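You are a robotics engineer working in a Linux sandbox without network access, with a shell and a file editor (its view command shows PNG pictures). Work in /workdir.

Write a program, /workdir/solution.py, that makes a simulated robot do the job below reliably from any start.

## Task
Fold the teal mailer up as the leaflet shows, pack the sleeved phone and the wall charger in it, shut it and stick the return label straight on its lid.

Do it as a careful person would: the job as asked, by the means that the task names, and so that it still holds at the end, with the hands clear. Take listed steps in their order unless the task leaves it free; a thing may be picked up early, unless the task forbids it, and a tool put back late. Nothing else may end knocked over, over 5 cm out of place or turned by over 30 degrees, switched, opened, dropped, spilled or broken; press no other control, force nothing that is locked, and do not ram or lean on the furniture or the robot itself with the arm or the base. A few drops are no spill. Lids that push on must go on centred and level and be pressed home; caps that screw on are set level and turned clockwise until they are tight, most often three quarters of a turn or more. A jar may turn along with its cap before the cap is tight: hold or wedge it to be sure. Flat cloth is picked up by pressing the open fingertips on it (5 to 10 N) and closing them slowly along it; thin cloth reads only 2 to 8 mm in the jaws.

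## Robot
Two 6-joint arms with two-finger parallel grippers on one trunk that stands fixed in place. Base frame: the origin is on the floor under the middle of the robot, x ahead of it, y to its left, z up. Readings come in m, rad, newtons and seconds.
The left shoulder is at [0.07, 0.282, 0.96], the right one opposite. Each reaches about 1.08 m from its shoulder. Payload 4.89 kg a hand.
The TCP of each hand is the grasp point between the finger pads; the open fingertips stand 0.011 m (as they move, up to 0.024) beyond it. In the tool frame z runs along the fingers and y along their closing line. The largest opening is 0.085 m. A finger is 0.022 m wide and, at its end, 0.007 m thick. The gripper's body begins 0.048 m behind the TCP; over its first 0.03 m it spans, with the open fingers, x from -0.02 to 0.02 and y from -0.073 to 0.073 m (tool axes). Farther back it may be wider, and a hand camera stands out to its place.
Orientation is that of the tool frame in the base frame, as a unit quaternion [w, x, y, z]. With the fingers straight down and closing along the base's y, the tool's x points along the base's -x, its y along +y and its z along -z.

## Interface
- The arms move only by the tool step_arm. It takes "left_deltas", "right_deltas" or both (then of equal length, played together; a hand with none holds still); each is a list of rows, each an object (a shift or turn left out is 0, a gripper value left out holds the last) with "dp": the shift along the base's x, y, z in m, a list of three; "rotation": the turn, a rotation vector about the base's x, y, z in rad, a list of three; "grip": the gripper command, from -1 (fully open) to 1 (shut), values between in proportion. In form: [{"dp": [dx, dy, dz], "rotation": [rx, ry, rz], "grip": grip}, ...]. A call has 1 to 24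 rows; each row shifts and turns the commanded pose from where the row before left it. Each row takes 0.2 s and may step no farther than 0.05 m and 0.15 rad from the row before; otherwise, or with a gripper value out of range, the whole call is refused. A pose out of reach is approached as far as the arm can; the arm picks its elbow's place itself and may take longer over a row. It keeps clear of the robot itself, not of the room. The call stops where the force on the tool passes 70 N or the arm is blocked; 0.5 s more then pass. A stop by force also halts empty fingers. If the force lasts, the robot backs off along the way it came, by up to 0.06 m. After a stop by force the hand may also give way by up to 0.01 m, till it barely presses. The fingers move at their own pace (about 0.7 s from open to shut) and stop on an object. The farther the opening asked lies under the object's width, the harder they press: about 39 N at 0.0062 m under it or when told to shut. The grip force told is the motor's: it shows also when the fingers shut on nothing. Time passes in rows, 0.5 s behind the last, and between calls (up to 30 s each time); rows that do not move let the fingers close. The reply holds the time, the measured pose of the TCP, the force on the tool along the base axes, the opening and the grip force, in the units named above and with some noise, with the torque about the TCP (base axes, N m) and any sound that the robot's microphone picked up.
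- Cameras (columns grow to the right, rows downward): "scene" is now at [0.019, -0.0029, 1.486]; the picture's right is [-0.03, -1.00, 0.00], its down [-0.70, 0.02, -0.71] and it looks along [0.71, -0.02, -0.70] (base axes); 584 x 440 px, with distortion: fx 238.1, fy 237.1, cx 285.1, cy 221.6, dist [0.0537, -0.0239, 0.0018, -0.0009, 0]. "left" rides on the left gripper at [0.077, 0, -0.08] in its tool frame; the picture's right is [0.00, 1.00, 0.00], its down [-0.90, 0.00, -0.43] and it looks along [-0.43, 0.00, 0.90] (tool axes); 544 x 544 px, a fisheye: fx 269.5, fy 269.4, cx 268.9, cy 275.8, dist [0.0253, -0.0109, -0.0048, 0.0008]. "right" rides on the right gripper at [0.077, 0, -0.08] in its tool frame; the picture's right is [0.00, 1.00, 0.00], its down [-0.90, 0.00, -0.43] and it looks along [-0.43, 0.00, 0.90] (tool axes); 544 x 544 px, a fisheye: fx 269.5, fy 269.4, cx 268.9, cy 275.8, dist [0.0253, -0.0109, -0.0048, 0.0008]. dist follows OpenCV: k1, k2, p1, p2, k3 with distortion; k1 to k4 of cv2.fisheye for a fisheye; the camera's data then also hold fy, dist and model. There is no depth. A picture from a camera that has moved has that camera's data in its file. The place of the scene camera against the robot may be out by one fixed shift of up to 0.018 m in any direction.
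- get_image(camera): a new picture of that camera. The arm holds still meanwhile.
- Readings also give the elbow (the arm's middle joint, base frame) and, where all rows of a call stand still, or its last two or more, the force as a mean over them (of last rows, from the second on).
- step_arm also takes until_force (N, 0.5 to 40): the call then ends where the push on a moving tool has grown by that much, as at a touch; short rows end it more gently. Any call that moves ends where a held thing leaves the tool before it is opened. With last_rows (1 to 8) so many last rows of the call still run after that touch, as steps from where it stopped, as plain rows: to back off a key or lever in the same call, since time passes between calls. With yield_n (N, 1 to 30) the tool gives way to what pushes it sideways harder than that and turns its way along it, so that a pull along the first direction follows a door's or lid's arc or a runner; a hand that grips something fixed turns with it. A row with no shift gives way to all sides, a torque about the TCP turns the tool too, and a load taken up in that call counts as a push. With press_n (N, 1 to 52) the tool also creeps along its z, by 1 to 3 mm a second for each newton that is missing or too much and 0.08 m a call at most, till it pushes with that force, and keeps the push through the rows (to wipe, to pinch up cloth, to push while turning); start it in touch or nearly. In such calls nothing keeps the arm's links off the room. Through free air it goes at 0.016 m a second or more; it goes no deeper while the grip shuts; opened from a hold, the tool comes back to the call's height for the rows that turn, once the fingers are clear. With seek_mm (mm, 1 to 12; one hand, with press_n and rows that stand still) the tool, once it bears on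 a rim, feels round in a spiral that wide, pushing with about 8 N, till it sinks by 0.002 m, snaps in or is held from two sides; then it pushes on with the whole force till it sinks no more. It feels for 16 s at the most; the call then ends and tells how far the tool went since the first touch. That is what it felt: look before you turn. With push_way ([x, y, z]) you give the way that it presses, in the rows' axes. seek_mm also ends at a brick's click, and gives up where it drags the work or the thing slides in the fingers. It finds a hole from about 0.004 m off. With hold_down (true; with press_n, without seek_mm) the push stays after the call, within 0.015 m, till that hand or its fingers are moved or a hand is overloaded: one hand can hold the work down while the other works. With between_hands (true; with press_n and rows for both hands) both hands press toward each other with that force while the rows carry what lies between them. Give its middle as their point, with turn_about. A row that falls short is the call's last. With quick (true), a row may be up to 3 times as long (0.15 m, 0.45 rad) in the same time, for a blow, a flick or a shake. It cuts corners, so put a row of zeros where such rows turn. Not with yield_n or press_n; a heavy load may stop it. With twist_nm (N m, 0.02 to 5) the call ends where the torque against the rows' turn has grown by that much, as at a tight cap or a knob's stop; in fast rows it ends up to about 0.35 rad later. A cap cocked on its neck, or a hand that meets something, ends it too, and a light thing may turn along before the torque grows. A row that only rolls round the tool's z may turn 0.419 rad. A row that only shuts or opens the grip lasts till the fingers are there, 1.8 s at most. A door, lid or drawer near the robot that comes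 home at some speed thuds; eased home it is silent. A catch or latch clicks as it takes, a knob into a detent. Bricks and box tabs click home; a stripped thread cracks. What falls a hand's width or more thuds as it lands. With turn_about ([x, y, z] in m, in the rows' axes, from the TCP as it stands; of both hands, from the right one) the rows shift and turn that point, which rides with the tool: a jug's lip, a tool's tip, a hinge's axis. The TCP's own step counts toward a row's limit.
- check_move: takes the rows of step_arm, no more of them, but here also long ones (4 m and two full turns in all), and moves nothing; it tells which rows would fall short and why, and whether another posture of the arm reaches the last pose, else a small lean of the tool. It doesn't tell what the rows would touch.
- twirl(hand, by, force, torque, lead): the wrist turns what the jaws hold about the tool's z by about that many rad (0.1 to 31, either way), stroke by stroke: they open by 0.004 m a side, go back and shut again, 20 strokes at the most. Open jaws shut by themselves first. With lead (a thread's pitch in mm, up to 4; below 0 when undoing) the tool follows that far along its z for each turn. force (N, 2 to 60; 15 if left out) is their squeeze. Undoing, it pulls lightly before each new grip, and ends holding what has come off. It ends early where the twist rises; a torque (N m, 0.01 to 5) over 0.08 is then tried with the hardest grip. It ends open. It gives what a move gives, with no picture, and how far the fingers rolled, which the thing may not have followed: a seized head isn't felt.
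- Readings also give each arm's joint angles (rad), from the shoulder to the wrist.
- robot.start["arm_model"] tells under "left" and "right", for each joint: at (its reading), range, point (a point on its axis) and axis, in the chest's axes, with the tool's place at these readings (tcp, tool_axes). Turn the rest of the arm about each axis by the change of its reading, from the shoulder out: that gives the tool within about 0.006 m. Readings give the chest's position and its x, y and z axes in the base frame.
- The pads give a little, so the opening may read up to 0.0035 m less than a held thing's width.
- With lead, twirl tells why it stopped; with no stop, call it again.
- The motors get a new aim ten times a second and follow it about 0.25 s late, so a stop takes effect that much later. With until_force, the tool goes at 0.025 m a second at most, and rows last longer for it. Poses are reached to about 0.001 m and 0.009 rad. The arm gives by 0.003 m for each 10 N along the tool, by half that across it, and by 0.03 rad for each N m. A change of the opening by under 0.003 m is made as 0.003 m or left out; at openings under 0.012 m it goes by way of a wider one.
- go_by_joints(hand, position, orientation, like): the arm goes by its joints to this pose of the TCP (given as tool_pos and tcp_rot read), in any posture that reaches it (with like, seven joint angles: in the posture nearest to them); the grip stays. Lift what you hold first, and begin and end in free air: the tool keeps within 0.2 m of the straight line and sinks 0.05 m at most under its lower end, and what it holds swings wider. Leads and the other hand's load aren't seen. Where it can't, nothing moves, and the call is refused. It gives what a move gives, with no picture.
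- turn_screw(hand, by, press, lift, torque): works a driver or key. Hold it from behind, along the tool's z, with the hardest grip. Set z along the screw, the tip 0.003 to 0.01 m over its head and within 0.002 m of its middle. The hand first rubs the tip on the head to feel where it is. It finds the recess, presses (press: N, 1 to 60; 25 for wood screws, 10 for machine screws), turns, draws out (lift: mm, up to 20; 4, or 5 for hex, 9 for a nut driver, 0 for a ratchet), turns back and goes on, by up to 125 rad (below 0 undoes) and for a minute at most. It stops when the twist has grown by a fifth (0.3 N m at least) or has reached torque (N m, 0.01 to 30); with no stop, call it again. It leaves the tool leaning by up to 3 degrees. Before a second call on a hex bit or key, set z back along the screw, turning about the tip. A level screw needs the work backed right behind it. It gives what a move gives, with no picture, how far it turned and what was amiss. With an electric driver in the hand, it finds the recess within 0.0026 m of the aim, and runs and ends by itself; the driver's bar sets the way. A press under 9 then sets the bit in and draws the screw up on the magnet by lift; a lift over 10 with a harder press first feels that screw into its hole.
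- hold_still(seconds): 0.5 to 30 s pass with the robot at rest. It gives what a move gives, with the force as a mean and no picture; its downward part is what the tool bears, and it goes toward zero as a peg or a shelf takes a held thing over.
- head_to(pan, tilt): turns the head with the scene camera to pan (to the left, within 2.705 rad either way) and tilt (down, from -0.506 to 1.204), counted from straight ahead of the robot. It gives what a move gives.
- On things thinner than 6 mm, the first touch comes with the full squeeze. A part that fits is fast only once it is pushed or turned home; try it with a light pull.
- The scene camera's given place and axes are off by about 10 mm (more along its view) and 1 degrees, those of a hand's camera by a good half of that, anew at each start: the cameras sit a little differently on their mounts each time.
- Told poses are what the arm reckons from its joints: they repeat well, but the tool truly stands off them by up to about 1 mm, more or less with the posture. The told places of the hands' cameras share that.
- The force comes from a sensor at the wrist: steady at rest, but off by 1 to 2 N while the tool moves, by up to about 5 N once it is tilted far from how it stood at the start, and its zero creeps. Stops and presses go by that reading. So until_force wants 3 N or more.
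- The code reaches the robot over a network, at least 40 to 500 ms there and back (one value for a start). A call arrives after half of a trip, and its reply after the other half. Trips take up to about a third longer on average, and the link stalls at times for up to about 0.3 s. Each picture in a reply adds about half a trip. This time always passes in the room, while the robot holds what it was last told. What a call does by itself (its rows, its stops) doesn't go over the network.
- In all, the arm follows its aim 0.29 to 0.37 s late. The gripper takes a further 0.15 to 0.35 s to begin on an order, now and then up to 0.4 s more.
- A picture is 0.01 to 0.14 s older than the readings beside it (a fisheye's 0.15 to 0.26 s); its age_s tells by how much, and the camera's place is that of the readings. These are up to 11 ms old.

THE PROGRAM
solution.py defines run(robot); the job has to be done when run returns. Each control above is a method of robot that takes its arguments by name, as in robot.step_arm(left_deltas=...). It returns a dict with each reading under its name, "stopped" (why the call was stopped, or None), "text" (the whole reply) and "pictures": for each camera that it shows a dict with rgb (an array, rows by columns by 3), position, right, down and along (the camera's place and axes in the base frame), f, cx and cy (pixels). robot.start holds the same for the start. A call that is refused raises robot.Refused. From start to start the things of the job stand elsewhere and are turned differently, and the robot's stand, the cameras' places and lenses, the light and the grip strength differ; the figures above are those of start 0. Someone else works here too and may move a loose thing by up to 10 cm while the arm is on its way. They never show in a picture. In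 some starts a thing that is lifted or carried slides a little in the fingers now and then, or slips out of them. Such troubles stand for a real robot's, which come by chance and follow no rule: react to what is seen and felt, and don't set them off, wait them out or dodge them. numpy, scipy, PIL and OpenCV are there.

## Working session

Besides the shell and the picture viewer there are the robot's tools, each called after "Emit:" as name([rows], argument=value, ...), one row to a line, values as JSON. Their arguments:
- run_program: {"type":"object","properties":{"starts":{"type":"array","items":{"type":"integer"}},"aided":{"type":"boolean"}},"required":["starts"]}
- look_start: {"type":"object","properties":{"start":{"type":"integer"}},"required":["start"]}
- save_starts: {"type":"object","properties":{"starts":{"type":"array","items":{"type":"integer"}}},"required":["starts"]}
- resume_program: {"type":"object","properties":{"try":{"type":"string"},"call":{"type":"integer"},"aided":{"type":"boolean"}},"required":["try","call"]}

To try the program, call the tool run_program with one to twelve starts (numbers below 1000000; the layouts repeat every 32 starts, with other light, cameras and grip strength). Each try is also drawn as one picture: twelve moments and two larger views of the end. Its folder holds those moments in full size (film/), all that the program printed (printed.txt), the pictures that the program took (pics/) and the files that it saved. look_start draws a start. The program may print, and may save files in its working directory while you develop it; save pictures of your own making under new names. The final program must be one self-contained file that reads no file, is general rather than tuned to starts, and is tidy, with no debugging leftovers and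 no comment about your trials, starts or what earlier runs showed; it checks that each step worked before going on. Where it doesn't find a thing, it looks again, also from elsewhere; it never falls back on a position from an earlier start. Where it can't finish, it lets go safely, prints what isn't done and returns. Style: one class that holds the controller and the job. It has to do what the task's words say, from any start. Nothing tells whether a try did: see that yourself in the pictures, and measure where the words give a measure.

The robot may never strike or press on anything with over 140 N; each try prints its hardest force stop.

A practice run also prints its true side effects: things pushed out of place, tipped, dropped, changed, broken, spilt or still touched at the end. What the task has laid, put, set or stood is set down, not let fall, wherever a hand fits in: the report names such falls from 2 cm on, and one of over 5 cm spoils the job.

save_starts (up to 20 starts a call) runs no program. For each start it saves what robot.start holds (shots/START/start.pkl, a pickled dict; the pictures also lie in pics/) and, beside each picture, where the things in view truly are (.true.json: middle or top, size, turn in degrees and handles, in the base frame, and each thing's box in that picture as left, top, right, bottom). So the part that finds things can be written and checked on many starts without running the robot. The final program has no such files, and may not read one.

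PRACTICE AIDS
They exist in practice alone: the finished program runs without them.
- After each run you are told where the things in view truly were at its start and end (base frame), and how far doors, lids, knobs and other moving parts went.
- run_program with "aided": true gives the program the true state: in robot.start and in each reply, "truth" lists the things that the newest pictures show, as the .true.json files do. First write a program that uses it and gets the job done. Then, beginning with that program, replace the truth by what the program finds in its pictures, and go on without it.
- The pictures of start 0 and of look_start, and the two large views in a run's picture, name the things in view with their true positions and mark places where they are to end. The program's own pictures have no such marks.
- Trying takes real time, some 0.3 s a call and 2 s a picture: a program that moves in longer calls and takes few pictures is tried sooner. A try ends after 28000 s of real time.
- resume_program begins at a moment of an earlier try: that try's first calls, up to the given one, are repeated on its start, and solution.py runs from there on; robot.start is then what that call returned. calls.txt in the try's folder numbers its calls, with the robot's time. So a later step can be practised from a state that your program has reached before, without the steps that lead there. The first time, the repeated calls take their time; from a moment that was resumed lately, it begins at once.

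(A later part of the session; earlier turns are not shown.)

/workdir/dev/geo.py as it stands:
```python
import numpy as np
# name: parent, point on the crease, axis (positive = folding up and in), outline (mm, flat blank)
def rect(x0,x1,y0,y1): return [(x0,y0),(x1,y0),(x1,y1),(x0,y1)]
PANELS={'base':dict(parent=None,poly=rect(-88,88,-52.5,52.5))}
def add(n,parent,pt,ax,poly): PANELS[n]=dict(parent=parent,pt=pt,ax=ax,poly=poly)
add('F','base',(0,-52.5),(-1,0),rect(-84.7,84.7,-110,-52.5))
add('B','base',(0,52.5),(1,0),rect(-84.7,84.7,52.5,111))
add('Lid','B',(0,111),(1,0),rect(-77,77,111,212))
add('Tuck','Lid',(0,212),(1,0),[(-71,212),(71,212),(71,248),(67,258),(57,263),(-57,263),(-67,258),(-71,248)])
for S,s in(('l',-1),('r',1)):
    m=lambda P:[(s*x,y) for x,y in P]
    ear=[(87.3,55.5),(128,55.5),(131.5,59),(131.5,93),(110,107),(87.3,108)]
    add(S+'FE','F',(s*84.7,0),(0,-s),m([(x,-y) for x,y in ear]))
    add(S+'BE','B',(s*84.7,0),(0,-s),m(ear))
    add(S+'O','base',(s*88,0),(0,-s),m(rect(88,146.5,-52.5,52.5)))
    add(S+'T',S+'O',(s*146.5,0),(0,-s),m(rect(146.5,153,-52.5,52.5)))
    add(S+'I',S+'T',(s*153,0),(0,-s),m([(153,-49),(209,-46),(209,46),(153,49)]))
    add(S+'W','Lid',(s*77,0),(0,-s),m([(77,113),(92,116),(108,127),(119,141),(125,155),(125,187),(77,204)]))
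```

```bash
cd /workdir && for s in 47 52 34 43 59; do echo == $s; awk '/--- pack the phone/{f=1} /--- lower the lid/{f=0} f' runs/044_start$s/log.txt | grep -v "saw " | cut -c1-260; done
```

```text
== 47
467.2 #209 --- pack the phone: lW=97 Tuck=42 Lid=-14 lFE=90 B=90 rBE=90 rFE=90 box(0 1 y0 t0) l(-109 -50 267)F(2 -2 1)w0 r(102 -43 266)F(-1 1 0)w0
471.7 #212 grip phone margin 38 lean 14 gap 83:  box(0 1 y0 t0) l(-257 87 292)F(-0 -1 1)w0 r(102 -43 266)F(-1 1 -0)w0
480.2 #217 at phone: lBE=90 box(0 1 y0 t0) l(-263 39 14)F(1 -1 1)w84 r(102 -43 266)F(-1 1 -0)w0
481.9 #218 gripped:  box(0 1 y0 t0) l(-261 39 7)F(0 -1 1)w59 r(102 -43 266)F(-1 1 -0)w0
483.6 #219 lifted:  box(0 1 y0 t0) phone(-221 40 108 y-178 t0) l(-264 39 107)F(1 -0 -0)w59 r(102 -43 266)F(-1 1 0)w0
485.4 #220 beside:  box(0 1 y0 t0) phone(-157 -15 112 y-180 t14) l(-200 -15 121)F(0 -0 -1)w59 r(102 -43 266)F(-1 1 0)w0
489.5 #223 over the floor: lW=122 lBE=89 Tuck=38 lI=87 Lid=18 lFE=89 B=84 F=86 box(27 8 y-4 t17) phone(8 7 83 y-179 t13) l(-35 6 91)F(-3 -3 30)w59 r(102 -45 267)F(-0 1 0)w0
   >> stopped in row 1 (left hand): the force on the tool changed by as much as was asked; the commanded pose now lies on the row's line, as far along as the tool got
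490.7 #224 down: lW=124 Tuck=40 Lid=12 B=87 F=88 box(27 8 y-4 t18) phone(9 9 84 y-179 t13) l(-34 9 92)F(-0 -0 4)w59 r(102 -44 266)F(-0 1 0)w0
   >> stopped in row 2 (left hand): the force on the tool changed by as much as was asked; the commanded pose now lies on the row's line, as far along as the tool got
494.7 #227 let go: lW=121 Tuck=41 Lid=3 B=88 F=89 box(23 9 y-7 t9) phone(14 19 18 y-173 t9) l(-38 3 91)F(-0 -1 4)w65 r(103 -44 266)F(-0 1 0)w0
501.3 #232 --- pack the charger: lW=98 Lid=-3 rBE=89 rFE=89 box(-0 1 y-0 t0) phone(-10 8 11 y-167 t0) l(-113 -85 264)F(3 -1 1)w0 r(94 -43 266)F(-0 1 0)w0
506.2 #235 grip charger margin 36 lean 12 gap 60: B=89 box(-0 1 y-0 t0) l(-286 17 289)F(0 -1 0)w0 r(94 -43 266)F(-1 1 0)w0
513.9 #240 at charger:  box(-0 1 y-0 t0) l(-350 111 8)F(-0 -0 1)w60 r(95 -42 266)F(-0 1 -0)w0
515.4 #241 gripped:  box(-0 1 y-0 t0) charg(-348 124 11 y78 t0) l(-350 112 4)F(-0 0 0)w36 r(95 -42 266)F(-0 1 0)w0
517.0 #242 lifted:  box(-0 1 y-0 t0) charg(-349 121 111 y78 t0) l(-351 109 104)F(-0 -1 -0)w36 r(95 -42 266)F(-0 1 -0)w0
519.3 #243 beside:  box(-0 1 y-0 t0) charg(-200 -3 124 y90 t0) l(-200 -16 117)F(-0 -1 -0)w36 r(95 -42 266)F(0 1 -0)w0
523.4 #246 over the floor:  box(13 6 y-4 t0) phone(0 14 11 y-170 t0) charg(0 15 67 y90 t0) l(0 3 60)F(-1 -1 0)w36 r(96 -43 266)F(-0 1 0)w0
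   >> stopped in row 1 (left hand): the force on the tool changed by as much as was asked; the commanded pose now lies on the row's line, as far along as the tool got
526.0 #247 down:  box(13 6 y-4 t0) charg(-1 15 31 y90 t0) l(-0 3 24)F(-0 -1 2)w36 r(96 -43 266)F(0 1 0)w0
527.5 #248 let go:  box(13 6 y-4 t0) l(-0 3 25)F(-0 -1 1)w41 r(96 -43 266)F(0 1 0)w0
== 52
422.5 #173 --- pack the phone: rFE=90 rBE=90 lFE=90 B=90 Lid=-13 box(1 1 y0 t0) l(-104 -46 265)F(0 3 -1)w0 r(105 -42 267)F(-1 -0 2)w0
427.7 #176 grip phone margin 39 lean 14 gap 83:  box(1 1 y0 t0) l(-214 123 290)F(-0 1 -0)w0 r(105 -41 267)F(-2 -1 2)w0
436.2 #181 at phone: lBE=90 box(1 1 y0 t0) l(-219 55 13)F(0 1 0)w84 r(105 -41 267)F(-2 -1 2)w0
438.0 #182 gripped:  box(1 1 y0 t0) l(-218 56 6)F(0 1 0)w59 r(105 -42 267)F(-2 -1 2)w0
439.8 #183 lifted:  box(1 1 y0 t0) phone(-196 86 108 y54 t0) l(-220 53 105)F(-0 1 -2)w59 r(105 -42 267)F(-1 -1 2)w0
442.8 #184 beside:  box(1 1 y0 t0) phone(-160 -13 112 y1 t14) l(-200 -14 119)F(-0 1 -2)w59 r(105 -41 267)F(-2 -1 2)w0
447.4 #187 over the floor: F=87 lFE=89 B=84 lBE=89 lW=127 Lid=17 Tuck=38 box(24 8 y-3 t17) phone(5 7 84 y1 t14) l(-35 7 90)F(-2 -2 33)w59 r(106 -44 267)F(-1 -0 3)w0
   >> stopped in row 1 (left hand): the force on the tool changed by as much as was asked; the commanded pose now lies on the row's line, as far along as the tool got
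448.8 #188 down: F=88 B=88 lW=129 Lid=12 Tuck=40 box(24 8 y-3 t17) phone(6 9 85 y1 t14) l(-34 9 92)F(-1 1 2)w59 r(105 -43 267)F(-1 -1 2)w0
   >> stopped in row 2 (left hand): the force on the tool changed by as much as was asked; the commanded pose now lies on the row's line, as far along as the tool got
454.5 #191 let go: F=89 B=89 lW=128 Lid=-4 Tuck=41 box(20 15 y-9 t0) phone(6 17 11 y-7 t0) l(-36 4 92)F(-1 -0 1)w64 r(106 -43 267)F(-1 -1 2)w0
461.4 #196 --- pack the charger: rFE=89 rBE=89 lW=98 Lid=-3 box(-1 -0 y-1 t0) l(-115 -82 265)F(-0 4 -0)w0 r(92 -46 266)F(-2 -1 3)w0
467.1 #199 grip charger margin -2 lean 12 gap 50:  box(-1 -0 y-1 t0) l(-249 65 289)F(-0 1 -0)w0 r(92 -46 266)F(-1 -1 2)w0
   >> stopped in row 1 (left hand): the force on the tool changed by as much as was asked; the commanded pose now lies on the row's line, as far along as the tool got
472.3 #201 on it:  box(-1 -0 y-1 t0) l(-329 193 25)F(-1 0 1)w0 r(92 -46 266)F(-1 -1 2)w0
475.3 #202 slid:  box(-1 -0 y-1 t0) charg(-306 107 11 y92 t0) l(-304 96 25)F(-1 3 6)w0 r(92 -46 266)F(-1 -1 2)w0
480.5 #206 grip charger margin 20 lean 0 gap 60:  box(-1 -0 y-1 t0) l(-250 66 290)F(-1 1 -1)w0 r(92 -46 266)F(-1 -1 2)w0
490.0 #211 at charger:  box(-1 -0 y-1 t0) l(-305 94 9)F(-0 0 0)w60 r(92 -46 266)F(-1 -1 3)w0
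491.8 #212 gripped:  box(-1 -0 y-1 t0) l(-305 94 5)F(0 0 1)w36 r(92 -46 266)F(-1 -1 2)w0
493.6 #213 lifted:  box(-1 -0 y-1 t0) charg(-305 106 110 y92 t0) l(-304 95 104)F(-0 0 -1)w36 r(92 -46 266)F(-1 -1 3)w0
495.9 #214 beside:  box(-1 -0 y-1 t0) charg(-200 -5 125 y89 t0) l(-200 -16 119)F(-0 1 -1)w36 r(92 -46 266)F(-2 -2 2)w0
500.6 #217 over the floor: Lid=-4 box(14 7 y-5 t12) phone(-1 10 22 y-3 t12) charg(-1 15 68 y90 t0) l(-1 3 62)F(-1 -1 2)w36 r(97 -46 266)F(-1 -1 2)w0
   >> stopped in row 1 (left hand): the force on the tool changed by as much as was asked; the commanded pose now lies on the row's line, as far along as the tool got
502.7 #218 down: B=88 Lid=-3 box(14 7 y-5 t12) phone(-2 12 22 y-3 t12) charg(-1 15 48 y90 t1) l(-0 4 42)F(-1 0 2)w36 r(97 -46 266)F(-1 -1 2)w0
   >> stopped in row 2 (left hand): the force on the tool changed by as much as was asked; the commanded pose now lies on the row's line, as far along as the tool got
509.0 #221 let go: Lid=0 Tuck=86 box(14 7 y-5 t10) phone(-2 12 20 y-3 t10) charg(-12 20 39 y92 t10) l(-10 3 44)F(-0 -1 2)w41 r(97 -46 266)F(-1 -1 2)w0
== 34
410.0 #183 --- pack the phone: rBE=90 B=90 F=90 Lid=-14 lW=97 box(0 1 y-0 t0) l(-103 -40 264)F(-1 1 -0)w0 r(107 -48 266)F(1 3 -1)w0
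414.8 #186 grip phone margin -8 lean 14 gap 73:  box(0 1 y-0 t0) l(-269 101 290)F(-0 1 -0)w0 r(107 -48 266)F(1 3 -1)w0
   >> stopped in row 1 (left hand): the force on the tool changed by as much as was asked; the commanded pose now lies on the row's line, as far along as the tool got
419.3 #188 on it:  box(0 1 y-0 t0) l(-320 248 19)F(-1 0 2)w0 r(107 -48 266)F(2 3 -1)w0
422.3 #189 slid:  box(0 1 y-0 t0) phone(-314 132 8 y-80 t0) l(-313 130 19)F(-1 3 7)w0 r(107 -48 266)F(1 3 -1)w0
427.2 #193 grip phone margin 15 lean 14 gap 83:  box(0 1 y-0 t0) l(-271 102 291)F(-1 1 1)w0 r(107 -48 266)F(1 3 -1)w0
434.4 #198 at phone:  box(0 1 y-0 t0) l(-307 84 14)F(-1 0 1)w83 r(107 -48 266)F(1 3 -1)w0
436.0 #199 gripped:  box(0 1 y-0 t0) l(-308 86 6)F(-1 1 1)w59 r(107 -48 266)F(1 3 -0)w0
437.6 #200 lifted:  box(0 1 y-0 t0) phone(-315 127 107 y-81 t0) l(-307 82 105)F(-0 1 -1)w59 r(107 -48 266)F(1 3 -1)w0
441.6 #201 beside:  box(0 1 y-0 t0) phone(-154 -14 110 y180 t14) l(-200 -15 119)F(-1 1 -1)w59 r(107 -48 266)F(1 3 -1)w0
445.6 #204 over the floor: Lid=-15 lW=96 box(12 6 y-5 t0) phone(7 1 61 y179 t14) l(-39 1 70)F(-0 1 -1)w59 r(107 -50 266)F(1 3 -1)w0
448.0 #205 down:  box(11 6 y-5 t0) phone(7 2 24 y179 t12) l(-39 2 32)F(-2 1 2)w59 r(106 -50 266)F(1 3 -1)w0
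449.4 #206 let go: B=89 F=89 Lid=-16 box(11 4 y-4 t0) phone(6 2 11 y179 t0) l(-39 2 33)F(-1 0 0)w64 r(106 -50 266)F(1 3 -1)w0
455.6 #211 --- pack the charger: Lid=-17 Tuck=59 box(1 1 y-0 t0) l(-113 -57 266)F(-1 1 -0)w0 r(98 -43 266)F(1 3 -1)w0
460.1 #214 grip charger margin -3 lean 12 gap 60: rBE=89 box(1 1 y-0 t0) l(-286 82 291)F(-2 1 0)w0 r(98 -43 266)F(1 3 -1)w0
   >> stopped in row 1 (left hand): the force on the tool changed by as much as was asked; the commanded pose now lies on the row's line, as far along as the tool got
464.9 #216 on it:  box(1 1 y-0 t0) l(-154 193 24)F(-1 1 2)w0 r(98 -43 266)F(1 3 -1)w0
466.8 #217 slid:  box(1 1 y-0 t0) charg(-139 159 11 y24 t0) l(-149 154 24)F(-1 3 6)w0 r(98 -44 266)F(1 3 -1)w0
472.2 #221 grip charger margin 13 lean 12 gap 60:  box(1 1 y-0 t0) l(-285 82 291)F(0 0 1)w0 r(98 -43 266)F(1 3 -1)w0
480.4 #226 at charger:  box(1 1 y-0 t0) l(-150 152 10)F(-1 1 0)w60 r(98 -44 266)F(1 3 -1)w0
482.1 #227 gripped:  box(1 1 y-0 t0) l(-150 153 7)F(-1 1 0)w36 r(98 -44 266)F(2 3 -1)w0
483.7 #228 lifted:  box(1 1 y-0 t0) charg(-141 157 111 y25 t0) l(-152 151 106)F(-1 1 -1)w36 r(98 -43 266)F(1 3 -1)w0
487.3 #229 beside:  box(1 1 y-0 t0) charg(-199 -3 124 y90 t0) l(-200 -16 119)F(-1 0 1)w36 r(98 -43 266)F(1 3 -1)w0
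491.4 #232 over the floor: Lid=-16 lW=98 box(4 2 y-2 t0) phone(-1 -2 11 y-179 t0) charg(-0 16 67 y89 t0) l(-0 4 62)F(-1 1 -0)w36 r(98 -45 266)F(1 3 -1)w0
   >> stopped in row 1 (left hand): the force on the tool changed by as much as was asked; the commanded pose now lies on the row's line, as far along as the tool got
494.0 #233 down:  box(4 2 y-2 t0) charg(1 16 31 y89 t0) l(0 4 27)F(-1 0 1)w36 r(98 -45 266)F(1 3 -1)w0
495.4 #234 let go:  box(4 2 y-2 t0) l(0 4 27)F(-1 1 0)w41 r(98 -45 266)F(1 3 -1)w0
== 43
417.7 #183 --- pack the phone: lFE=90 B=90 Lid=-18 Tuck=44 rBE=90 rFE=90 box(-2 1 y0 t0) l(-109 -51 265)F(1 -1 0)w0 r(102 -41 267)F(-2 -2 0)w0
422.5 #186 grip phone margin 10 lean 14 gap 83:  box(-2 1 y0 t0) l(-279 125 290)F(1 -1 1)w0 r(102 -41 267)F(-2 -2 0)w0
431.1 #191 at phone: lBE=90 box(-2 1 y0 t0) l(-207 34 13)F(-0 -1 0)w83 r(102 -41 267)F(-2 -2 1)w0
432.7 #192 gripped:  box(-2 1 y0 t0) l(-208 35 6)F(-1 -1 0)w59 r(102 -41 267)F(-2 -2 1)w0
434.6 #193 lifted:  box(-2 1 y0 t0) phone(-249 48 108 y-19 t0) l(-205 33 105)F(-1 -1 -1)w59 r(102 -41 267)F(-2 -2 1)w0
439.9 #194 beside:  box(-2 1 y0 t0) phone(-154 -14 110 y-179 t14) l(-199 -15 119)F(-0 -1 -1)w59 r(102 -41 267)F(-2 -3 0)w0
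444.1 #197 over the floor:  box(-0 0 y0 t0) phone(9 1 61 y-179 t14) l(-38 0 70)F(-0 -0 -1)w59 r(103 -41 267)F(-2 -2 0)w0
446.5 #198 down: Lid=-20 box(-1 2 y-1 t0) phone(9 1 25 y-179 t12) l(-38 1 32)F(-1 -2 3)w59 r(103 -42 267)F(-2 -2 0)w0
447.9 #199 let go: lBE=89 lFE=89 B=89 Lid=-21 box(-2 3 y-2 t0) phone(7 2 11 y-179 t0) l(-38 1 32)F(-0 -0 0)w64 r(103 -42 267)F(-2 -2 0)w0
455.3 #204 --- pack the charger: rFE=89 box(-2 1 y0 t0) l(-102 -52 265)F(1 -1 0)w0 r(108 -43 267)F(-2 -1 1)w0
460.0 #207 grip charger margin -27 lean 32 gap 60: rBE=89 box(-2 1 y0 t0) l(-280 111 290)F(-0 -1 0)w0 r(108 -43 267)F(-2 -1 0)w0
   >> stopped in row 1 (left hand): the force on the tool changed by as much as was asked; the commanded pose now lies on the row's line, as far along as the tool got
467.0 #209 on it:  box(-2 1 y0 t0) l(-204 302 25)F(-0 -1 2)w0 r(108 -43 267)F(-2 -1 1)w0
470.7 #210 slid:  box(-2 1 y0 t0) charg(-136 170 11 y16 t0) l(-143 163 26)F(-2 1 8)w0 r(108 -43 267)F(-2 -2 1)w0
477.3 #214 grip charger margin 13 lean 12 gap 60:  box(-2 1 y0 t0) l(-281 112 291)F(-0 -1 0)w0 r(108 -43 267)F(-1 -2 0)w0
487.0 #219 at charger:  box(-2 1 y0 t0) l(-147 164 11)F(-0 -0 1)w60 r(108 -43 267)F(-3 -1 0)w0
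488.7 #220 gripped:  box(-2 1 y0 t0) charg(-135 167 11 y16 t0) l(-146 164 7)F(-0 -0 1)w36 r(108 -43 267)F(-3 -1 0)w0
490.4 #221 lifted:  box(-2 1 y0 t0) charg(-139 166 110 y16 t0) l(-150 163 107)F(-0 -0 0)w36 r(108 -43 267)F(-3 -1 0)w0
494.3 #222 beside:  box(-2 1 y0 t0) charg(-200 -4 123 y90 t0) l(-200 -15 119)F(-0 -1 0)w36 r(108 -43 267)F(-3 -2 0)w0
498.4 #225 over the floor: B=90 box(-0 1 y-1 t0) charg(-0 15 67 y90 t0) l(-0 4 63)F(-0 -1 0)w36 r(109 -44 267)F(-3 -2 0)w0
   >> stopped in row 1 (left hand): the force on the tool changed by as much as was asked; the commanded pose now lies on the row's line, as far along as the tool got
501.0 #226 down:  box(-0 1 y-1 t0) charg(-0 15 31 y90 t0) l(0 4 27)F(-0 -1 1)w36 r(109 -44 267)F(-3 -2 0)w0
502.4 #227 let go:  box(-0 1 y-1 t0) l(0 4 28)F(-0 -1 1)w41 r(109 -44 267)F(-3 -1 0)w0
== 59
390.7 #177 --- pack the phone: rBE=90 lFE=90 B=90 rW=96 Lid=-25 box(0 1 y0 t0) l(-105 -41 265)F(4 4 -1)w0 r(106 -46 266)F(-1 0 1)w0
395.0 #180 grip phone margin 39 lean 14 gap 83:  box(0 1 y0 t0) l(-358 118 290)F(3 1 0)w0 r(106 -46 266)F(-1 0 2)w0
402.2 #185 at phone:  box(0 1 y0 t0) l(-372 -9 13)F(2 1 1)w84 r(106 -46 266)F(-1 0 2)w0
403.6 #186 gripped:  box(0 1 y0 t0) l(-371 -7 5)F(2 0 1)w60 r(106 -46 266)F(-1 -0 2)w0
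405.2 #187 lifted:  box(0 1 y0 t0) phone(-364 28 108 y78 t0) l(-372 -11 104)F(1 0 -1)w60 r(106 -46 266)F(-1 0 2)w0
409.0 #188 beside: lBE=90 box(0 1 y0 t0) phone(-160 -14 111 y1 t14) l(-200 -15 118)F(-0 0 -1)w60 r(106 -46 266)F(-1 0 2)w0
412.8 #191 over the floor:  box(0 1 y0 t0) phone(1 2 63 y1 t15) l(-38 2 70)F(0 -0 -0)w60 r(106 -46 266)F(-1 -0 1)w0
415.1 #192 down:  box(0 1 y0 t1) phone(1 2 24 y1 t15) l(-38 2 31)F(-0 0 0)w60 r(106 -46 266)F(-1 -0 2)w0
416.5 #193 let go:  box(-1 3 y-1 t0) phone(0 2 11 y0 t0) l(-38 2 32)F(-0 0 1)w65 r(106 -46 266)F(-2 -0 2)w0
422.8 #198 --- pack the charger:  box(-0 1 y0 t0) l(-103 -49 265)F(3 4 -1)w0 r(108 -46 266)F(-0 0 2)w0
427.1 #201 grip charger margin -15 lean 32 gap 60:  box(-0 1 y0 t0) l(-359 110 290)F(3 1 0)w0 r(108 -46 266)F(-1 1 2)w0
   >> stopped in row 1 (left hand): the force on the tool changed by as much as was asked; the commanded pose now lies on the row's line, as far along as the tool got
431.5 #203 on it:  box(-0 1 y0 t0) l(-359 333 27)F(4 1 2)w0 r(108 -47 266)F(-1 -0 2)w0
433.3 #204 slid:  box(-0 1 y0 t0) charg(-352 300 11 y20 t0) l(-358 294 27)F(3 3 7)w0 r(108 -47 266)F(-1 -0 2)w0
438.4 #208 grip charger margin 14 lean 32 gap 60:  box(-0 1 y0 t0) l(-359 110 291)F(2 1 0)w0 r(108 -46 266)F(-1 1 2)w0
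446.4 #213 at charger:  box(-0 1 y0 t0) l(-363 294 13)F(1 3 0)w60 r(108 -46 266)F(-2 1 2)w0
448.0 #214 gripped:  box(-0 1 y0 t0) charg(-352 298 11 y20 t0) l(-361 295 10)F(1 3 0)w36 r(108 -46 266)F(-2 0 2)w0
449.6 #215 lifted:  box(-0 1 y0 t0) charg(-359 295 109 y20 t0) l(-369 291 107)F(1 3 -1)w36 r(107 -46 266)F(-2 1 3)w0
454.2 #216 beside:  box(-0 1 y0 t0) charg(-201 -5 121 y90 t0) l(-200 -16 120)F(3 1 0)w36 r(108 -47 266)F(-1 0 3)w0
458.0 #219 over the floor:  box(0 1 y0 t0) charg(-1 15 68 y90 t0) l(-0 3 67)F(4 1 0)w36 r(108 -46 266)F(-1 1 3)w0
   >> stopped in row 1 (left hand): the force on the tool changed by as much as was asked; the commanded pose now lies on the row's line, as far along as the tool got
460.8 #220 down:  box(0 1 y0 t0) charg(-1 15 31 y90 t0) l(-1 4 30)F(4 1 1)w36 r(108 -46 266)F(-1 1 3)w0
462.2 #221 let go:  box(0 1 y0 t0) l(-1 3 30)F(4 1 1)w41 r(108 -46 266)F(-1 1 3)w0
```

```bash
cd /workdir && for s in 47 52 34 43 59; do echo == $s; awk '/--- fold the tuck flap/{f=1} /--- pack the phone/{f=0} f' runs/044_start$s/log.txt | cut -c1-200; done
```

```text
== 47
346.3 #153 --- fold the tuck flap: lT=93 lFE=89 box(-0 1 y-0 t0) l(-105 -46 266)F(3 -1 1)w0 r(20 5 6)F(0 -2 26)w0
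      saw mailer q0.83 [lr] err [0.9 0.4] 0.2  shot21
361.4 #160 forked: lBE=89 Lid=0 box(0 1 y-0 t0) l(-19 4 6)F(-0 -5 23)w0 r(38 55 180)F(-0 0 0)w7
364.8 #161 flap over: lBE=90 Tuck=101 Lid=-52 lFE=90 B=91 box(0 1 y-0 t0) l(-19 4 6)F(-0 -5 23)w0 r(37 129 123)F(-1 6 10)w8
      saw mailer q0.89 [r] err [-1.8  1.2] 0.2 lid -24(-25) flap 49(48) shot22
371.9 #165 --- fold the right wing: lBE=89 Tuck=48 Lid=-25 lFE=89 B=89 box(2 -1 y-0 t0) l(-18 2 6)F(-2 -3 23)w0 r(105 -51 267)F(-1 1 0)w0
375.1 #166 behind:  box(2 -1 y-0 t0) l(-18 2 6)F(-1 -3 23)w0 r(118 101 89)F(1 2 0)w0
382.6 #168 wing over: Lid=-23 rW=128 B=87 F=88 box(-15 8 y12 t0) l(-21 4 6)F(-8 4 24)w0 r(49 84 92)F(2 -1 4)w0
      saw mailer q0.49 [lr] err [ 0.3 -3.1] -2.4 lid -8(-3) right wing 121(72) shot23
      saw mailer q0.45 [lr] err [-0.6  2.8] 3.4 lid -23(-3) right wing 89(72)
      saw mailer q0.38 [lr] err [1.1 3.5] 4.4 lid -34(-3) right wing 89(72)
While trying to fold the right wing: the mailer is not where or as it should be
390.8 #173 --- fold the right wing: Tuck=41 Lid=-3 rW=72 B=89 box(-13 5 y13 t0) l(-106 -46 265)F(3 -1 1)w0 r(105 -46 266)F(-1 1 0)w0
      saw mailer q0.52 [lr] err [ 0.4 -2.2] -1.9 lid -8(-3) shot24
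   >> right hand out of reach, approached as far as the arm can: row 9 (row 9: the arm is stretched; short by 0.004 m and 0.017 rad)
403.7 #179 behind: F=89 box(-0 2 y2 t0) l(-3 -5 4)F(-5 -5 22)w0 r(191 37 173)F(0 1 0)w0
   >> right hand out of reach, approached as far as the arm can: row 6 (row 6: joint 3 at its end (1 is at the shoulder); short by 0.007 m and 0.017 rad)
412.5 #181 wing over: Lid=-41 rW=172 B=86 box(-0 3 y2 t0) l(-3 -5 4)F(-3 -3 20)w0 r(49 85 92)F(-1 -1 4)w0
      saw mailer q0.77 [lr] err [ 0.7 -1. ] 0.4 lid -16(-15) right wing 96(96) shot25
421.5 #186 --- fold the left wing: Lid=-15 rW=96 B=89 box(-1 1 y-0 t0) l(-107 -43 266)F(2 -2 1)w0 r(105 -52 266)F(-0 1 0)w0
      saw mailer q0.76 [lr] err [ 0.6 -0.8] 0.3 lid -17(-15) shot26
432.7 #192 behind:  box(-1 1 y-0 t0) l(-118 97 95)F(4 -0 2)w0 r(5 -5 4)F(-1 -6 26)w0
440.4 #194 wing over: lW=172 Lid=-41 B=86 box(2 2 y-1 t0) l(-48 84 93)F(-1 -3 3)w0 r(6 -4 4)F(1 -1 25)w0
      saw mailer q0.73 [lr] err [ 0.6 -0.5] -0.3 lid -19(-17) left wing 95(98) shot27
450.4 #199 --- draw the mailer onto the table: lW=98 Lid=-17 B=89 box(-1 1 y0 t0) l(-105 -48 267)F(2 -2 1)w0 r(106 -42 266)F(-1 1 0)w0
      saw mailer q0.74 [lr] err [1.3 0. ] -0.0 lid -19(-17) shot28
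      saw mailer q0.79 [lr] err [-0.4 -0.6] -0.2 lid -16(-14) shot29
== 52
325.9 #130 --- fold the tuck flap: lFE=89 box(-1 0 y-0 t0) l(-106 -45 265)F(-0 4 -0)w0 r(20 5 6)F(-0 -3 27)w0
      saw mailer q0.83 [lr] err [ 0.1 -0.7] -0.0  shot18
342.3 #137 forked: lBE=89 box(1 1 y0 t0) l(-20 7 6)F(-4 -2 24)w0 r(38 55 180)F(0 0 0)w6
345.9 #138 flap over: lFE=90 B=91 lBE=90 Lid=-52 Tuck=102 box(1 1 y0 t0) l(-20 7 6)F(-3 -1 24)w0 r(39 128 123)F(-2 7 12)w8
      saw mailer q0.95 [r] err [-2.4  1. ] 0.2 lid -24(-26) flap 50(50) shot19
353.4 #142 --- fold the right wing: F=90 lFE=89 B=89 lBE=89 Lid=-26 Tuck=50 box(2 -1 y-0 t0) l(-18 4 6)F(-1 1 23)w0 r(106 -52 267)F(-1 -0 2)w0
357.0 #143 behind:  box(2 -1 y-0 t0) l(-18 4 6)F(-1 1 23)w0 r(118 101 88)F(-1 -1 1)w0
364.8 #145 wing over: F=88 rT=93 lT=93 rW=128 B=85 Lid=7 box(-20 8 y16 t0) l(-21 5 6)F(-9 4 24)w0 r(49 83 103)F(4 -4 23)w0
      saw mailer q0.52 [lr] err [ 0.7 -3.4] -1.9 lid -6(-0) right wing 120(71) shot20
373.4 #150 --- fold the left wing: rW=71 B=89 Lid=0 Tuck=41 box(-1 3 y2 t0) l(-85 -45 265)F(1 4 -1)w0 r(124 -75 267)F(-1 -1 2)w0
      saw mailer q0.67 [lr] err [-1.1 -1.3] -0.5 lid -4(-0) shot21
386.7 #156 behind: F=89 box(1 1 y1 t0) l(-118 86 101)F(1 4 0)w0 r(5 -7 5)F(-1 -6 24)w0
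395.1 #158 wing over: B=86 lW=172 Lid=-42 box(2 2 y-1 t0) l(-48 85 92)F(0 -0 3)w0 r(5 -6 4)F(1 -2 23)w0
      saw mailer q0.70 [lr] err [ 1.1 -1.1] 0.7 lid -19(-16) left wing 94(98) shot22
405.5 #163 --- draw the mailer onto the table: B=89 lW=98 Lid=-16 box(-1 1 y-1 t0) l(-108 -46 265)F(-0 3 -1)w0 r(102 -45 267)F(-1 -1 2)w0
      saw mailer q0.65 [lr] err [ 1.3 -1. ] 0.7 lid -19(-16) shot23
      saw mailer q0.66 [lr] err [-1.  -1.4] -0.1 lid -16(-13) shot24
== 34
301.8 #131 --- fold the tuck flap: lI=88 lT=91 lFE=89 box(0 1 y-1 t0) l(-106 -46 267)F(-1 2 -1)w0 r(21 5 6)F(2 -5 36)w0
      saw mailer q0.91 [lr] err [-0.  -0.2] 0.4  shot18
316.1 #138 forked: Lid=0 lBE=89 box(-0 1 y-0 t0) l(-20 4 6)F(-5 -4 23)w0 r(38 56 179)F(-0 -1 1)w6
319.6 #139 flap over: B=91 Lid=-53 lFE=90 lBE=90 Tuck=103 box(1 1 y-0 t0) l(-20 4 6)F(-5 -4 23)w0 r(38 130 121)F(-0 10 13)w8
      saw mailer q0.95 [r] err [-1.  -0.1] 0.5 lid -25(-25) flap 47(45) shot19
326.8 #143 --- fold the right wing: B=89 F=90 Lid=-25 lFE=89 lBE=89 Tuck=45 box(1 0 y-1 t0) l(-19 2 6)F(-1 1 22)w0 r(105 -51 266)F(1 3 -1)w0
330.2 #144 behind:  box(1 0 y-1 t0) l(-19 2 6)F(-1 1 22)w0 r(118 103 85)F(2 2 -3)w0
   >> stopped in row 20 (right hand): the force on the tool passed its limit at 83 N (the readings are from after the stop); the commanded pose is now the measured one
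While trying to fold the right wing: stopped in row 20 (right hand): the force on the tool passed its limit at 83 N (the readings are from after the stop); the commanded pose is now the measured one
339.6 #147 --- fold the right wing: rT=93 rBE=90 B=90 rW=21 F=89 Lid=0 lBE=90 Tuck=41 box(-34 -11 y-8 t0) l(-40 -9 239)F(-1 -0 -0)w0 r(85 32 240)F(1 2 -0)w0
      saw mailer q0.10 [lr] err [13.7 14.3] 9.2 lid -1(0) shot20
      saw mailer q0.53 [lr] err [0.6 2.8] -2.5 lid -28(0)
349.9 #153 behind: B=89 lBE=89 box(5 2 y4 t5) l(-3 -6 4)F(-3 -5 24)w0 r(118 103 84)F(2 2 -4)w0
357.3 #155 wing over: B=86 rW=172 Lid=-36 Tuck=68 box(3 5 y6 t0) l(-4 -4 4)F(-6 1 24)w0 r(48 84 91)F(2 0 5)w0
      saw mailer q0.72 [lr] err [-1.  -0.6] -0.7 lid -8(-10) right wing 119(98) shot21
366.2 #160 --- fold the left wing: rI=87 B=89 rW=98 Lid=-10 box(1 1 y1 t0) l(-111 -38 265)F(-1 1 -1)w0 r(99 -56 265)F(1 3 -1)w0
      saw mailer q0.73 [lr] err [-1.  -0.1] -0.0 lid -7(-10) shot22
377.8 #166 behind: rBE=89 box(1 1 y0 t0) l(-117 88 99)F(-2 1 -2)w0 r(4 -5 4)F(3 -5 31)w0
385.6 #168 wing over: B=86 Lid=-43 lW=172 box(2 1 y-1 t0) l(-47 84 91)F(-1 -0 4)w0 r(5 -5 4)F(4 -2 29)w0
      saw mailer q0.64 [lr] err [ 0.4 -0.3] 0.2 lid -3(-17) left wing 117(98) shot23
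394.5 #173 --- draw the mailer onto the table: B=89 Lid=-17 lW=98 box(-0 0 y-0 t0) l(-105 -47 265)F(-1 1 -0)w0 r(105 -44 266)F(1 3 -1)w0
      saw mailer q0.64 [lr] err [ 0.  -0.6] 0.1 lid -2(-17) shot24
      saw mailer q0.62 [lr] err [-0.3 -0.8] 0.2 lid -0(-14) shot25
== 43
327.8 #139 --- fold the tuck flap: lT=93 lFE=89 box(-1 1 y0 t0) l(-106 -47 267)F(0 -1 0)w0 r(20 4 6)F(-0 -10 35)w0
      saw mailer q0.86 [lr] err [ 1.9 -0.1] -0.4  shot19
341.9 #146 forked: lBE=89 box(-1 1 y0 t0) l(-20 5 7)F(-5 -5 25)w0 r(38 55 179)F(-0 -0 0)w6
346.1 #147 flap over: lBE=90 lFE=90 B=91 Lid=-53 Tuck=102 box(-1 1 y0 t0) l(-20 5 7)F(-5 -5 25)w0 r(37 129 122)F(-3 8 10)w7
   >> stopped in row 4 (right hand): the held thing left the tool; the commanded pose is now the measured one
      saw mailer q0.93 [r] err [-0.6 -0.4] 0.2 lid -24(-24) flap 45(43) shot20
354.7 #152 --- fold the right wing: lBE=89 lFE=89 B=89 Lid=-24 Tuck=43 box(1 0 y-0 t0) l(-19 3 7)F(-1 -0 26)w0 r(104 -52 267)F(-3 -0 1)w0
357.9 #153 behind: F=90 box(1 0 y-0 t0) l(-19 3 7)F(-2 -1 26)w0 r(118 102 88)F(-1 -1 2)w0
365.4 #155 wing over: B=87 rW=172 Lid=-42 rT=93 box(-1 3 y3 t0) l(-20 5 7)F(-5 4 26)w0 r(48 85 92)F(-2 -3 4)w0
      saw mailer q0.92 [lr] err [ 1.3 -0.6] -0.1 lid -17(-18) right wing 98(97) shot21
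373.6 #160 --- fold the left wing: B=89 rW=97 Lid=-18 box(-1 1 y0 t0) l(-108 -40 265)F(1 -1 1)w0 r(103 -49 266)F(-2 -1 1)w0
      saw mailer q0.89 [lr] err [ 1.4 -0.6] -0.1 lid -18(-18) shot22
385.0 #166 behind:  box(-1 1 y0 t0) l(-118 97 92)F(2 0 0)w0 r(4 -5 4)F(-3 -6 30)w0
392.7 #168 wing over: lW=172 B=86 Lid=-46 box(-1 2 y-1 t0) l(-49 84 91)F(0 -3 4)w0 r(4 -5 4)F(-2 -5 29)w0
      saw mailer q0.90 [lr] err [ 1.6 -1. ] 0.3 lid -23(-21) left wing 97(98) shot23
401.9 #173 --- draw the mailer onto the table: lW=98 B=89 Lid=-21 box(-2 1 y-0 t0) l(-107 -46 266)F(1 -1 1)w0 r(105 -44 266)F(-2 -2 1)w0
      saw mailer q0.89 [lr] err [ 1.5 -0.8] 0.4 lid -22(-21) shot24
      saw mailer q0.93 [lr] err [ 1.5 -0.6] -0.4 lid -18(-18) shot25
== 59
299.9 #133 --- fold the tuck flap: lFE=89 lT=93 box(-1 1 y0 t0) l(-106 -46 267)F(3 4 -1)w0 r(19 4 6)F(1 -4 31)w0
      saw mailer q0.86 [lr] err [ 0.6 -0.5] -0.1  shot18
314.5 #140 forked: lBE=89 box(0 2 y0 t0) l(-20 4 6)F(0 -3 23)w0 r(38 55 179)F(0 0 0)w6
318.6 #141 flap over: lFE=90 B=91 lBE=90 Lid=-55 Tuck=105 box(0 2 y0 t0) l(-20 4 6)F(1 -3 23)w0 r(38 129 120)F(-4 6 9)w8
   >> stopped in row 3 (right hand): the held thing left the tool; the commanded pose is now the measured one
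      saw mailer q0.93 [r] err [ 0.3 -1.3] -0.2 lid -25(-24) flap 47(44) shot19
327.1 #146 --- fold the right wing: F=90 lFE=89 B=89 lBE=89 Lid=-24 Tuck=44 box(-0 1 y0 t0) l(-20 4 6)F(-2 -1 25)w0 r(104 -51 266)F(-1 2 2)w0
331.1 #147 behind:  box(-0 1 y0 t0) l(-20 4 6)F(-2 -2 26)w0 r(118 101 88)F(1 1 3)w0
338.5 #149 wing over: B=88 rW=172 Lid=-48 box(1 1 y0 t0) l(-20 4 6)F(-3 -2 26)w0 r(50 83 91)F(-1 -2 2)w0
      saw mailer q0.93 [lr] err [ 0.1 -0.6] -0.1 lid -27(-28) right wing 96(97) shot20
348.1 #154 --- fold the left wing: B=89 rW=97 Lid=-28 box(-0 1 y0 t0) l(-105 -45 265)F(4 4 -1)w0 r(106 -45 266)F(-1 0 1)w0
      saw mailer q0.93 [lr] err [ 0.3 -0.6] -0.1 lid -28(-28) shot21
358.4 #160 behind: rI=87 box(-0 1 y0 t0) l(-118 103 84)F(-1 4 -2)w0 r(4 -6 4)F(-0 -6 28)w0
365.7 #162 wing over: B=88 lW=172 Lid=-47 box(1 3 y-1 t0) l(-48 84 90)F(4 -0 2)w0 r(5 -5 4)F(1 -3 28)w0
      saw mailer q0.86 [lr] err [ 0.2 -1.1] -0.2 lid -28(-27) left wing 98(97) shot22
376.4 #167 --- draw the mailer onto the table: B=89 lW=97 Lid=-27 box(-0 1 y0 t0) l(-105 -47 265)F(3 4 -1)w0 r(106 -44 266)F(-2 1 2)w0
      saw mailer q0.87 [lr] err [-0. -1.] -0.3 lid -28(-27) shot23
      saw mailer q0.91 [lr] err [-0.1 -1. ] -0.2 lid -24(-25) shot24
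```

```bash
cd /workdir && wc -l dev/lsim.py dev/t6.py && grep -n -i -E "crease|rest|stiff|creep" dev/lsim.py | head -30; cat dev/t6.py; nproc; free -g | head -2
```

```text
  202 dev/lsim.py
    7 dev/t6.py
  209 total
1:"""A local stand-in for the simulated robot: floating compliant grippers, the blank with plastic creases."""
29:        return f'<body name="{n}" pos="{fm([*(o-org)/1000,0])}"><joint name="j{n}" axis="{p["ax"][0]} {p["ax"][1]} 0" stiffness="1" damping="0.002" frictionloss="{0.03*CLEN.get(n,CLEN.get(n[1:]))/169}" solreffriction="0.002 1" solimpfriction="0.999 0.9999 0.001" armature="2e-5" range="{rng}"/>{g}{kids}</body>'
32:        for i,a in enumerate(('1 0 0','0 1 0','0 0 1')): out+=f'<joint name="{h}s{i}" type="slide" axis="{a}" stiffness="2200" damping="250"/>'
33:        out+=f'<joint name="{h}b" type="ball" stiffness="33" damping="3"/><body name="{h}tcp" pos="0 0 {ROOT}" gravcomp="1">'
90:            m.jnt_stiffness[s.jid]=s.len*np.interp(s.tm,[10,45,130],[.14,.19,.17])/np.radians(sb); m.qpos_spring[s.qa]=np.radians(s.t0)
94:                if S in s.latched: m.jnt_stiffness[s.jid[i3]]=8; m.qpos_spring[s.qa[i3]]=np.pi/2
from lt import *
import pickle
k=int(sys.argv[1]); first=sys.argv[2] if len(sys.argv)>2 else None; last=sys.argv[3] if len(sys.argv)>3 else None
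r,j,ns=make(k,camerr=1,state=first and 'p_'+first.replace(' ','_')); r.pictures=True
if first:
    j.states=pickle.load(open('/workdir/v/states.pkl','rb')); j.restore(j.states[first]); j.run_from(first,last)
else: j.run()
2
               total        used        free      shared  buff/cache   available
Mem:               3           0           3           0           0           3
```

```bash
cd /workdir && sed -n 60,135p dev/lsim.py | cut -c1-260; cat dev/lt.py | cut -c1-260; ls v | head -60
```

```text
def segdist(a,b,c,d):
    t=np.linspace(0,1,12)[:,None]; P=a+(b-a)*t; e=d-c; u=np.clip((P-c)@e/(e@e),0,1)[:,None]; return np.linalg.norm(P-c-u*e,axis=1).min()
LIM=np.array([[-2.97,2.97],[-1.66,1.95],[.035,2.86],[-1.15,4.76],[-2.97,2.97],[-3.05,3.05]])
class Refused(Exception): pass
class Robot:
    Refused=Refused
    def __init__(s,k=0,setf=1.0,box=None,camerr=0,seed=0):
        T=layout(k); pad=T.get('orange silicone pad',{'centre':[0.707,0.423]})['centre']
        g=lambda n:[*T[n]['centre'][:2],T[n]['yaw']]
        lb=g('return label'); a=np.radians(lb[2]); blk=[lb[0]-np.sin(a)*.0175,lb[1]+np.cos(a)*.0175,lb[2]]
        s.L=dict(edge=(pad[0]-.077,pad[1]-.8),box=box or g('teal mailer'),phone=g('sleeved phone'),charger=g('wall charger'),block=blk,label=lb)
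        s.m=m=mujoco.MjModel.from_xml_string(build(s.L)); s.d=mujoco.MjData(m); s.setf=setf
        s.st=pickle.load(open(f'/workdir/shots/{k}/start.pkl','rb'))
        s.names=[n for n in PANELS if n!='base']; s.jid=np.array([m.joint('j'+n).id for n in s.names]); s.qa=m.jnt_qposadr[s.jid]
        s.len=np.array([CLEN.get(n,CLEN.get(n[1:])) for n in s.names])/169; s.tm=np.zeros(len(s.names)); s.c=s.tm+.54; s.t0=s.tm*0
        s.p={};s.R={};s.w={};s.wa={};s.worst={};s.touch={};s.film=[];s.film_dt=None;s.next_film=0;s.latched={}
        for h in H:
            q=s.st[h+'_tcp_rot']; s.p[h]=np.array(s.st[h+'_tool_pos']); s.R[h]=Rot.from_quat([*q[1:],q[0]]).as_matrix(); s.w[h]=s.wa[h]=.085
            s.aim(h,s.p[h],s.R[h]); a=m.joint(h+'s0').qposadr[0]; s.d.qpos[a:a+7]=m.qpos_spring[a:a+7]
        rng=np.random.default_rng(seed); s.cerr={h:(rng.normal(size=3)*.003*camerr,rng.normal(size=3)*.005*camerr) for h in H+('scene',)}
        s.pictures=False; s.tick(5); s.start=s.reply(None); s.start['arm_model']=s.st['arm_model']; s.start['pictures']=s.st['pictures']
    def aim(s,h,p,R):
        a=s.m.joint(h+'s0').qposadr[0]; q=Rot.from_matrix(R).as_quat(); s.m.qpos_spring[a:a+7]=[*(p-R[:,2]*ROOT),q[3],*q[:3]]
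    def tick(s,n=1):
        m,d=s.m,s.d
        for i in range(n):
            th=np.degrees(d.qpos[s.qa]); rev=np.sign(th)!=np.sign(s.t0+1e-9)
            s.tm=np.maximum(s.tm,np.abs(th)); on=np.abs(th)>s.tm-8; s.c+=on*(.62-s.c)*.02/2.5
            full=np.maximum(s.c*s.setf*(np.abs(th)-10)-12,0)*np.sign(th); sb=np.maximum(s.tm-np.maximum(s.c*s.setf*(s.tm-10)-12,0),10)
            s.t0=np.where((np.abs(full)>np.abs(s.t0))&(np.abs(th)>=s.tm-8),full,s.t0); s.t0=np.clip(s.t0,th-sb,th+sb)
            m.jnt_stiffness[s.jid]=s.len*np.interp(s.tm,[10,45,130],[.14,.19,.17])/np.radians(sb); m.qpos_spring[s.qa]=np.radians(s.t0)
            for S in 'lr':
                i3=[s.names.index(S+x) for x in 'OTI']
                if abs(th[i3[0]]-90)<4 and th[i3[1]]+th[i3[2]]>176 and S not in s.latched: s.latched[S]=d.time; s.sound=True
                if S in s.latched: m.jnt_stiffness[s.jid[i3]]=8; m.qpos_spring[s.qa[i3]]=np.pi/2
            for j,h in enumerate(H):
                s.wa[h]+=np.clip(s.w[h]-s.wa[h],-.0024,.0024); d.ctrl[j]=q_of_w(s.wa[h])+(.05 if s.wa[h]<1e-4 else 0)
            mujoco.mj_step(m,d,nstep=20)
            for c in range(d.ncon):
                a,b=sorted((m.geom(d.contact.geom1[c]).name,m.geom(d.contact.geom2[c]).name),key=lambda x:not x.startswith(H)) if int(d.time*50)%3==0 else ('','')
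                if a.startswith(H):
                    f=np.zeros(6); mujoco.mj_contactForce(m,d,c,f); k=(a.rstrip('ab') if 'cam' not in a else a,b.rstrip('ab') if b.startswith(H) else b); s.touch[k]=max(s.touch.get(k,0),f[0])
            if s.film_dt and d.time>=s.next_film: s.film.append((d.time,d.qpos.copy())); s.next_film=d.time+s.film_dt
    def pose(s,h): b=s.d.body(h+'tcp'); return b.xpos.copy(),b.xmat.reshape(3,3).copy()
    def force(s,h):
        j=s.m.joint(h+'s0'); a=j.qposadr[0]; v=j.dofadr[0]; return s.d.qfrc_constraint[v:v+3].copy()
    def check(s):
        caps={}
        for h in H:
            p,R=s.p[h],s.R[h]; q,L,k=ik(h,p,R); q[3]=(q[3]+1.3)%(2*np.pi)-1.3
            def note(n,v): s.worst[n]=max(s.worst.get(n,-9),v)
            note(h+' stretch',L); note(h+' limit',np.max(np.maximum(LIM[:,0]-q,q-LIM[:,1]))); note(h+' sing',abs(np.cos(q[4])))
            note(h+' trunk',.22-min(k['w1'][0],k['w1b'][0],k['w2'][0]))
            caps[h]=[(k['elbow']+k['l']*.127,k['w1'],.045),(k['w1'],k['w1b']-k['l']*.02,.05),(k['w1b'],k['w2'],.05),(k['w2']-R[:,2]*.02,p-R[:,2]*.1,.043)]
            for a,b,r in caps[h]:
                P=a+(b-a)*np.linspace(0,1,8)[:,None]; note(h+' table',-(np.hypot(np.maximum(s.L['edge'][0]-P[:,0],0),np.maximum(P[:,2]-ZT,0))-r).min())
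        note('arms',-min(segdist(a,b,c,d)-r-t for a,b,r in caps['left'] for c,d,t in caps['right']))
    def report(s):
        w=s.worst; bad=[f'{k} {v:.2f}' for k,v in w.items() if v>(.985 if 'stretch' in k else .95 if 'sing' in k else -.08 if 'limit' in k else -.015)]
        out=' '.join(f'{a[0]}.{a.split("_")[1]}-{b[2:] if b[:2]=="c_" else b}:{f:.0f}' for (a,b),f in s.touch.items() if f>.05)+(' !! '+', '.join(bad) if bad else ''); s.worst={}; s.touch={}; return out
    def angles(s): return dict(zip(s.names,np.degrees(s.d.qpos[s.qa])))
    def truth(s):
        out=[]
        for n,b in(('teal mailer','base'),('sleeved phone','phone'),('wall charger','charger')):
            B=s.d.body(b); R=B.xmat.reshape(3,3); out.append(dict(name=n,centre=list(B.xpos),yaw=np.degrees(np.arctan2(R[1,0],R[0,0])),tilt=np.degrees(np.arccos(min(1,R[2,2])))))
        out.append(dict(name='return label',centre=[*s.L['label'][:2],.7925],yaw=s.L['label'][2]))
        out.append(dict(name='orange silicone pad',centre=[s.L['edge'][0]+.077,s.L['edge'][1]+.8,.753],yaw=-90))
        return dict(things=out+[dict(name='teal mailer '+LONG[n],now=a) for n,a in s.angles().items()])
    def reply(s,stopped):
        r=dict(stopped=stopped,text=stopped or '',clock=s.d.time,truth=s.truth())
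        if getattr(s,'sound',0): r['text']+='\nsound: a click'; s.sound=False
        for h in H:
            p,R=s.pose(h); q=Rot.from_matrix(R).as_quat(); r[h+'_tool_pos']=p; r[h+'_tcp_rot']=np.array([q[3],*q[:3]]); r[h+'_contact_force']=s.force(h)
            r[h+'_opening']=max(0,w_of_q(s.d.joint(h+'a1').qpos[0])); r[h+'_finger_force']=abs(s.d.actuator(h).force[0])/.113; r[h+'_moment']=np.zeros(3)
            j=ik(h,p,R)[0]; r[h+'_joint angles']=np.insert(j,2,0)
        return r
import sys,glob; sys.path.insert(0,'/workdir/dev')
from lsim import *
def code(): return ''.join(open(f).read() for f in sorted(glob.glob('/workdir/src/*.py')))
def make(k=0,y=None,state=None,over=37,**kw):
    ns={}; exec(compile(code(),'sol','exec'),ns)
    box=None
    if y is not None:
        pad=layout(k)['orange silicone pad']['centre']; box=[pad[0]-.077+over/1000,y,-90]
    r=Robot(k,box=box,**kw)
    if state: r.load('/workdir/v/%s.pkl'%state)
    j=ns['Dev'](r); j.true_frame()
    for h in H: j.aim[h]=ns['Way'](r.p[h]*1000+r.R[h][:,2]*ns['overhang'](r.w[h]*1000),r.R[h],r.w[h]*1000)
    return r,j,ns
a.png
a0.png
a15.png
a7.png
b.png
body.py
e_fold_v1.py
l.txt
mosaic.npy
mosaic.png
mounts.pkl
o1.txt
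o11.txt
o15.txt
o16.txt
o2.txt
p_draw_the_mailer_onto_the_table.pkl
p_find_the_blank.pkl
p_find_the_phone,_the_label_and_the_charger.pkl
p_fold_the_back_wall_up.pkl
p_fold_the_front_wall_up.pkl
p_fold_the_left_ears_in.pkl
p_fold_the_left_wing.pkl
p_fold_the_right_ears_in.pkl
p_fold_the_right_wing.pkl
p_fold_the_tuck_flap.pkl
p_lay_the_label_on_the_lid.pkl
p_lock_the_left_wall.pkl
p_lock_the_right_wall.pkl
p_lower_the_lid.pkl
p_pack_the_charger.pkl
p_pack_the_phone.pkl
p_raise_the_left_wall.pkl
p_raise_the_right_wall.pkl
p_shut_the_lid.pkl
p_stand_the_walls_upright.pkl
s1.pkl
s1_0.pkl
s1_11.pkl
s1_15.pkl
s1_16.pkl
s1_7.pkl
s2_0.pkl
s2_11.pkl
s2_15.pkl
s2_16.pkl
s2_7.pkl
s3.pkl
s3_0.pkl
src_v2
src_v3
src_v4
states.pkl
```

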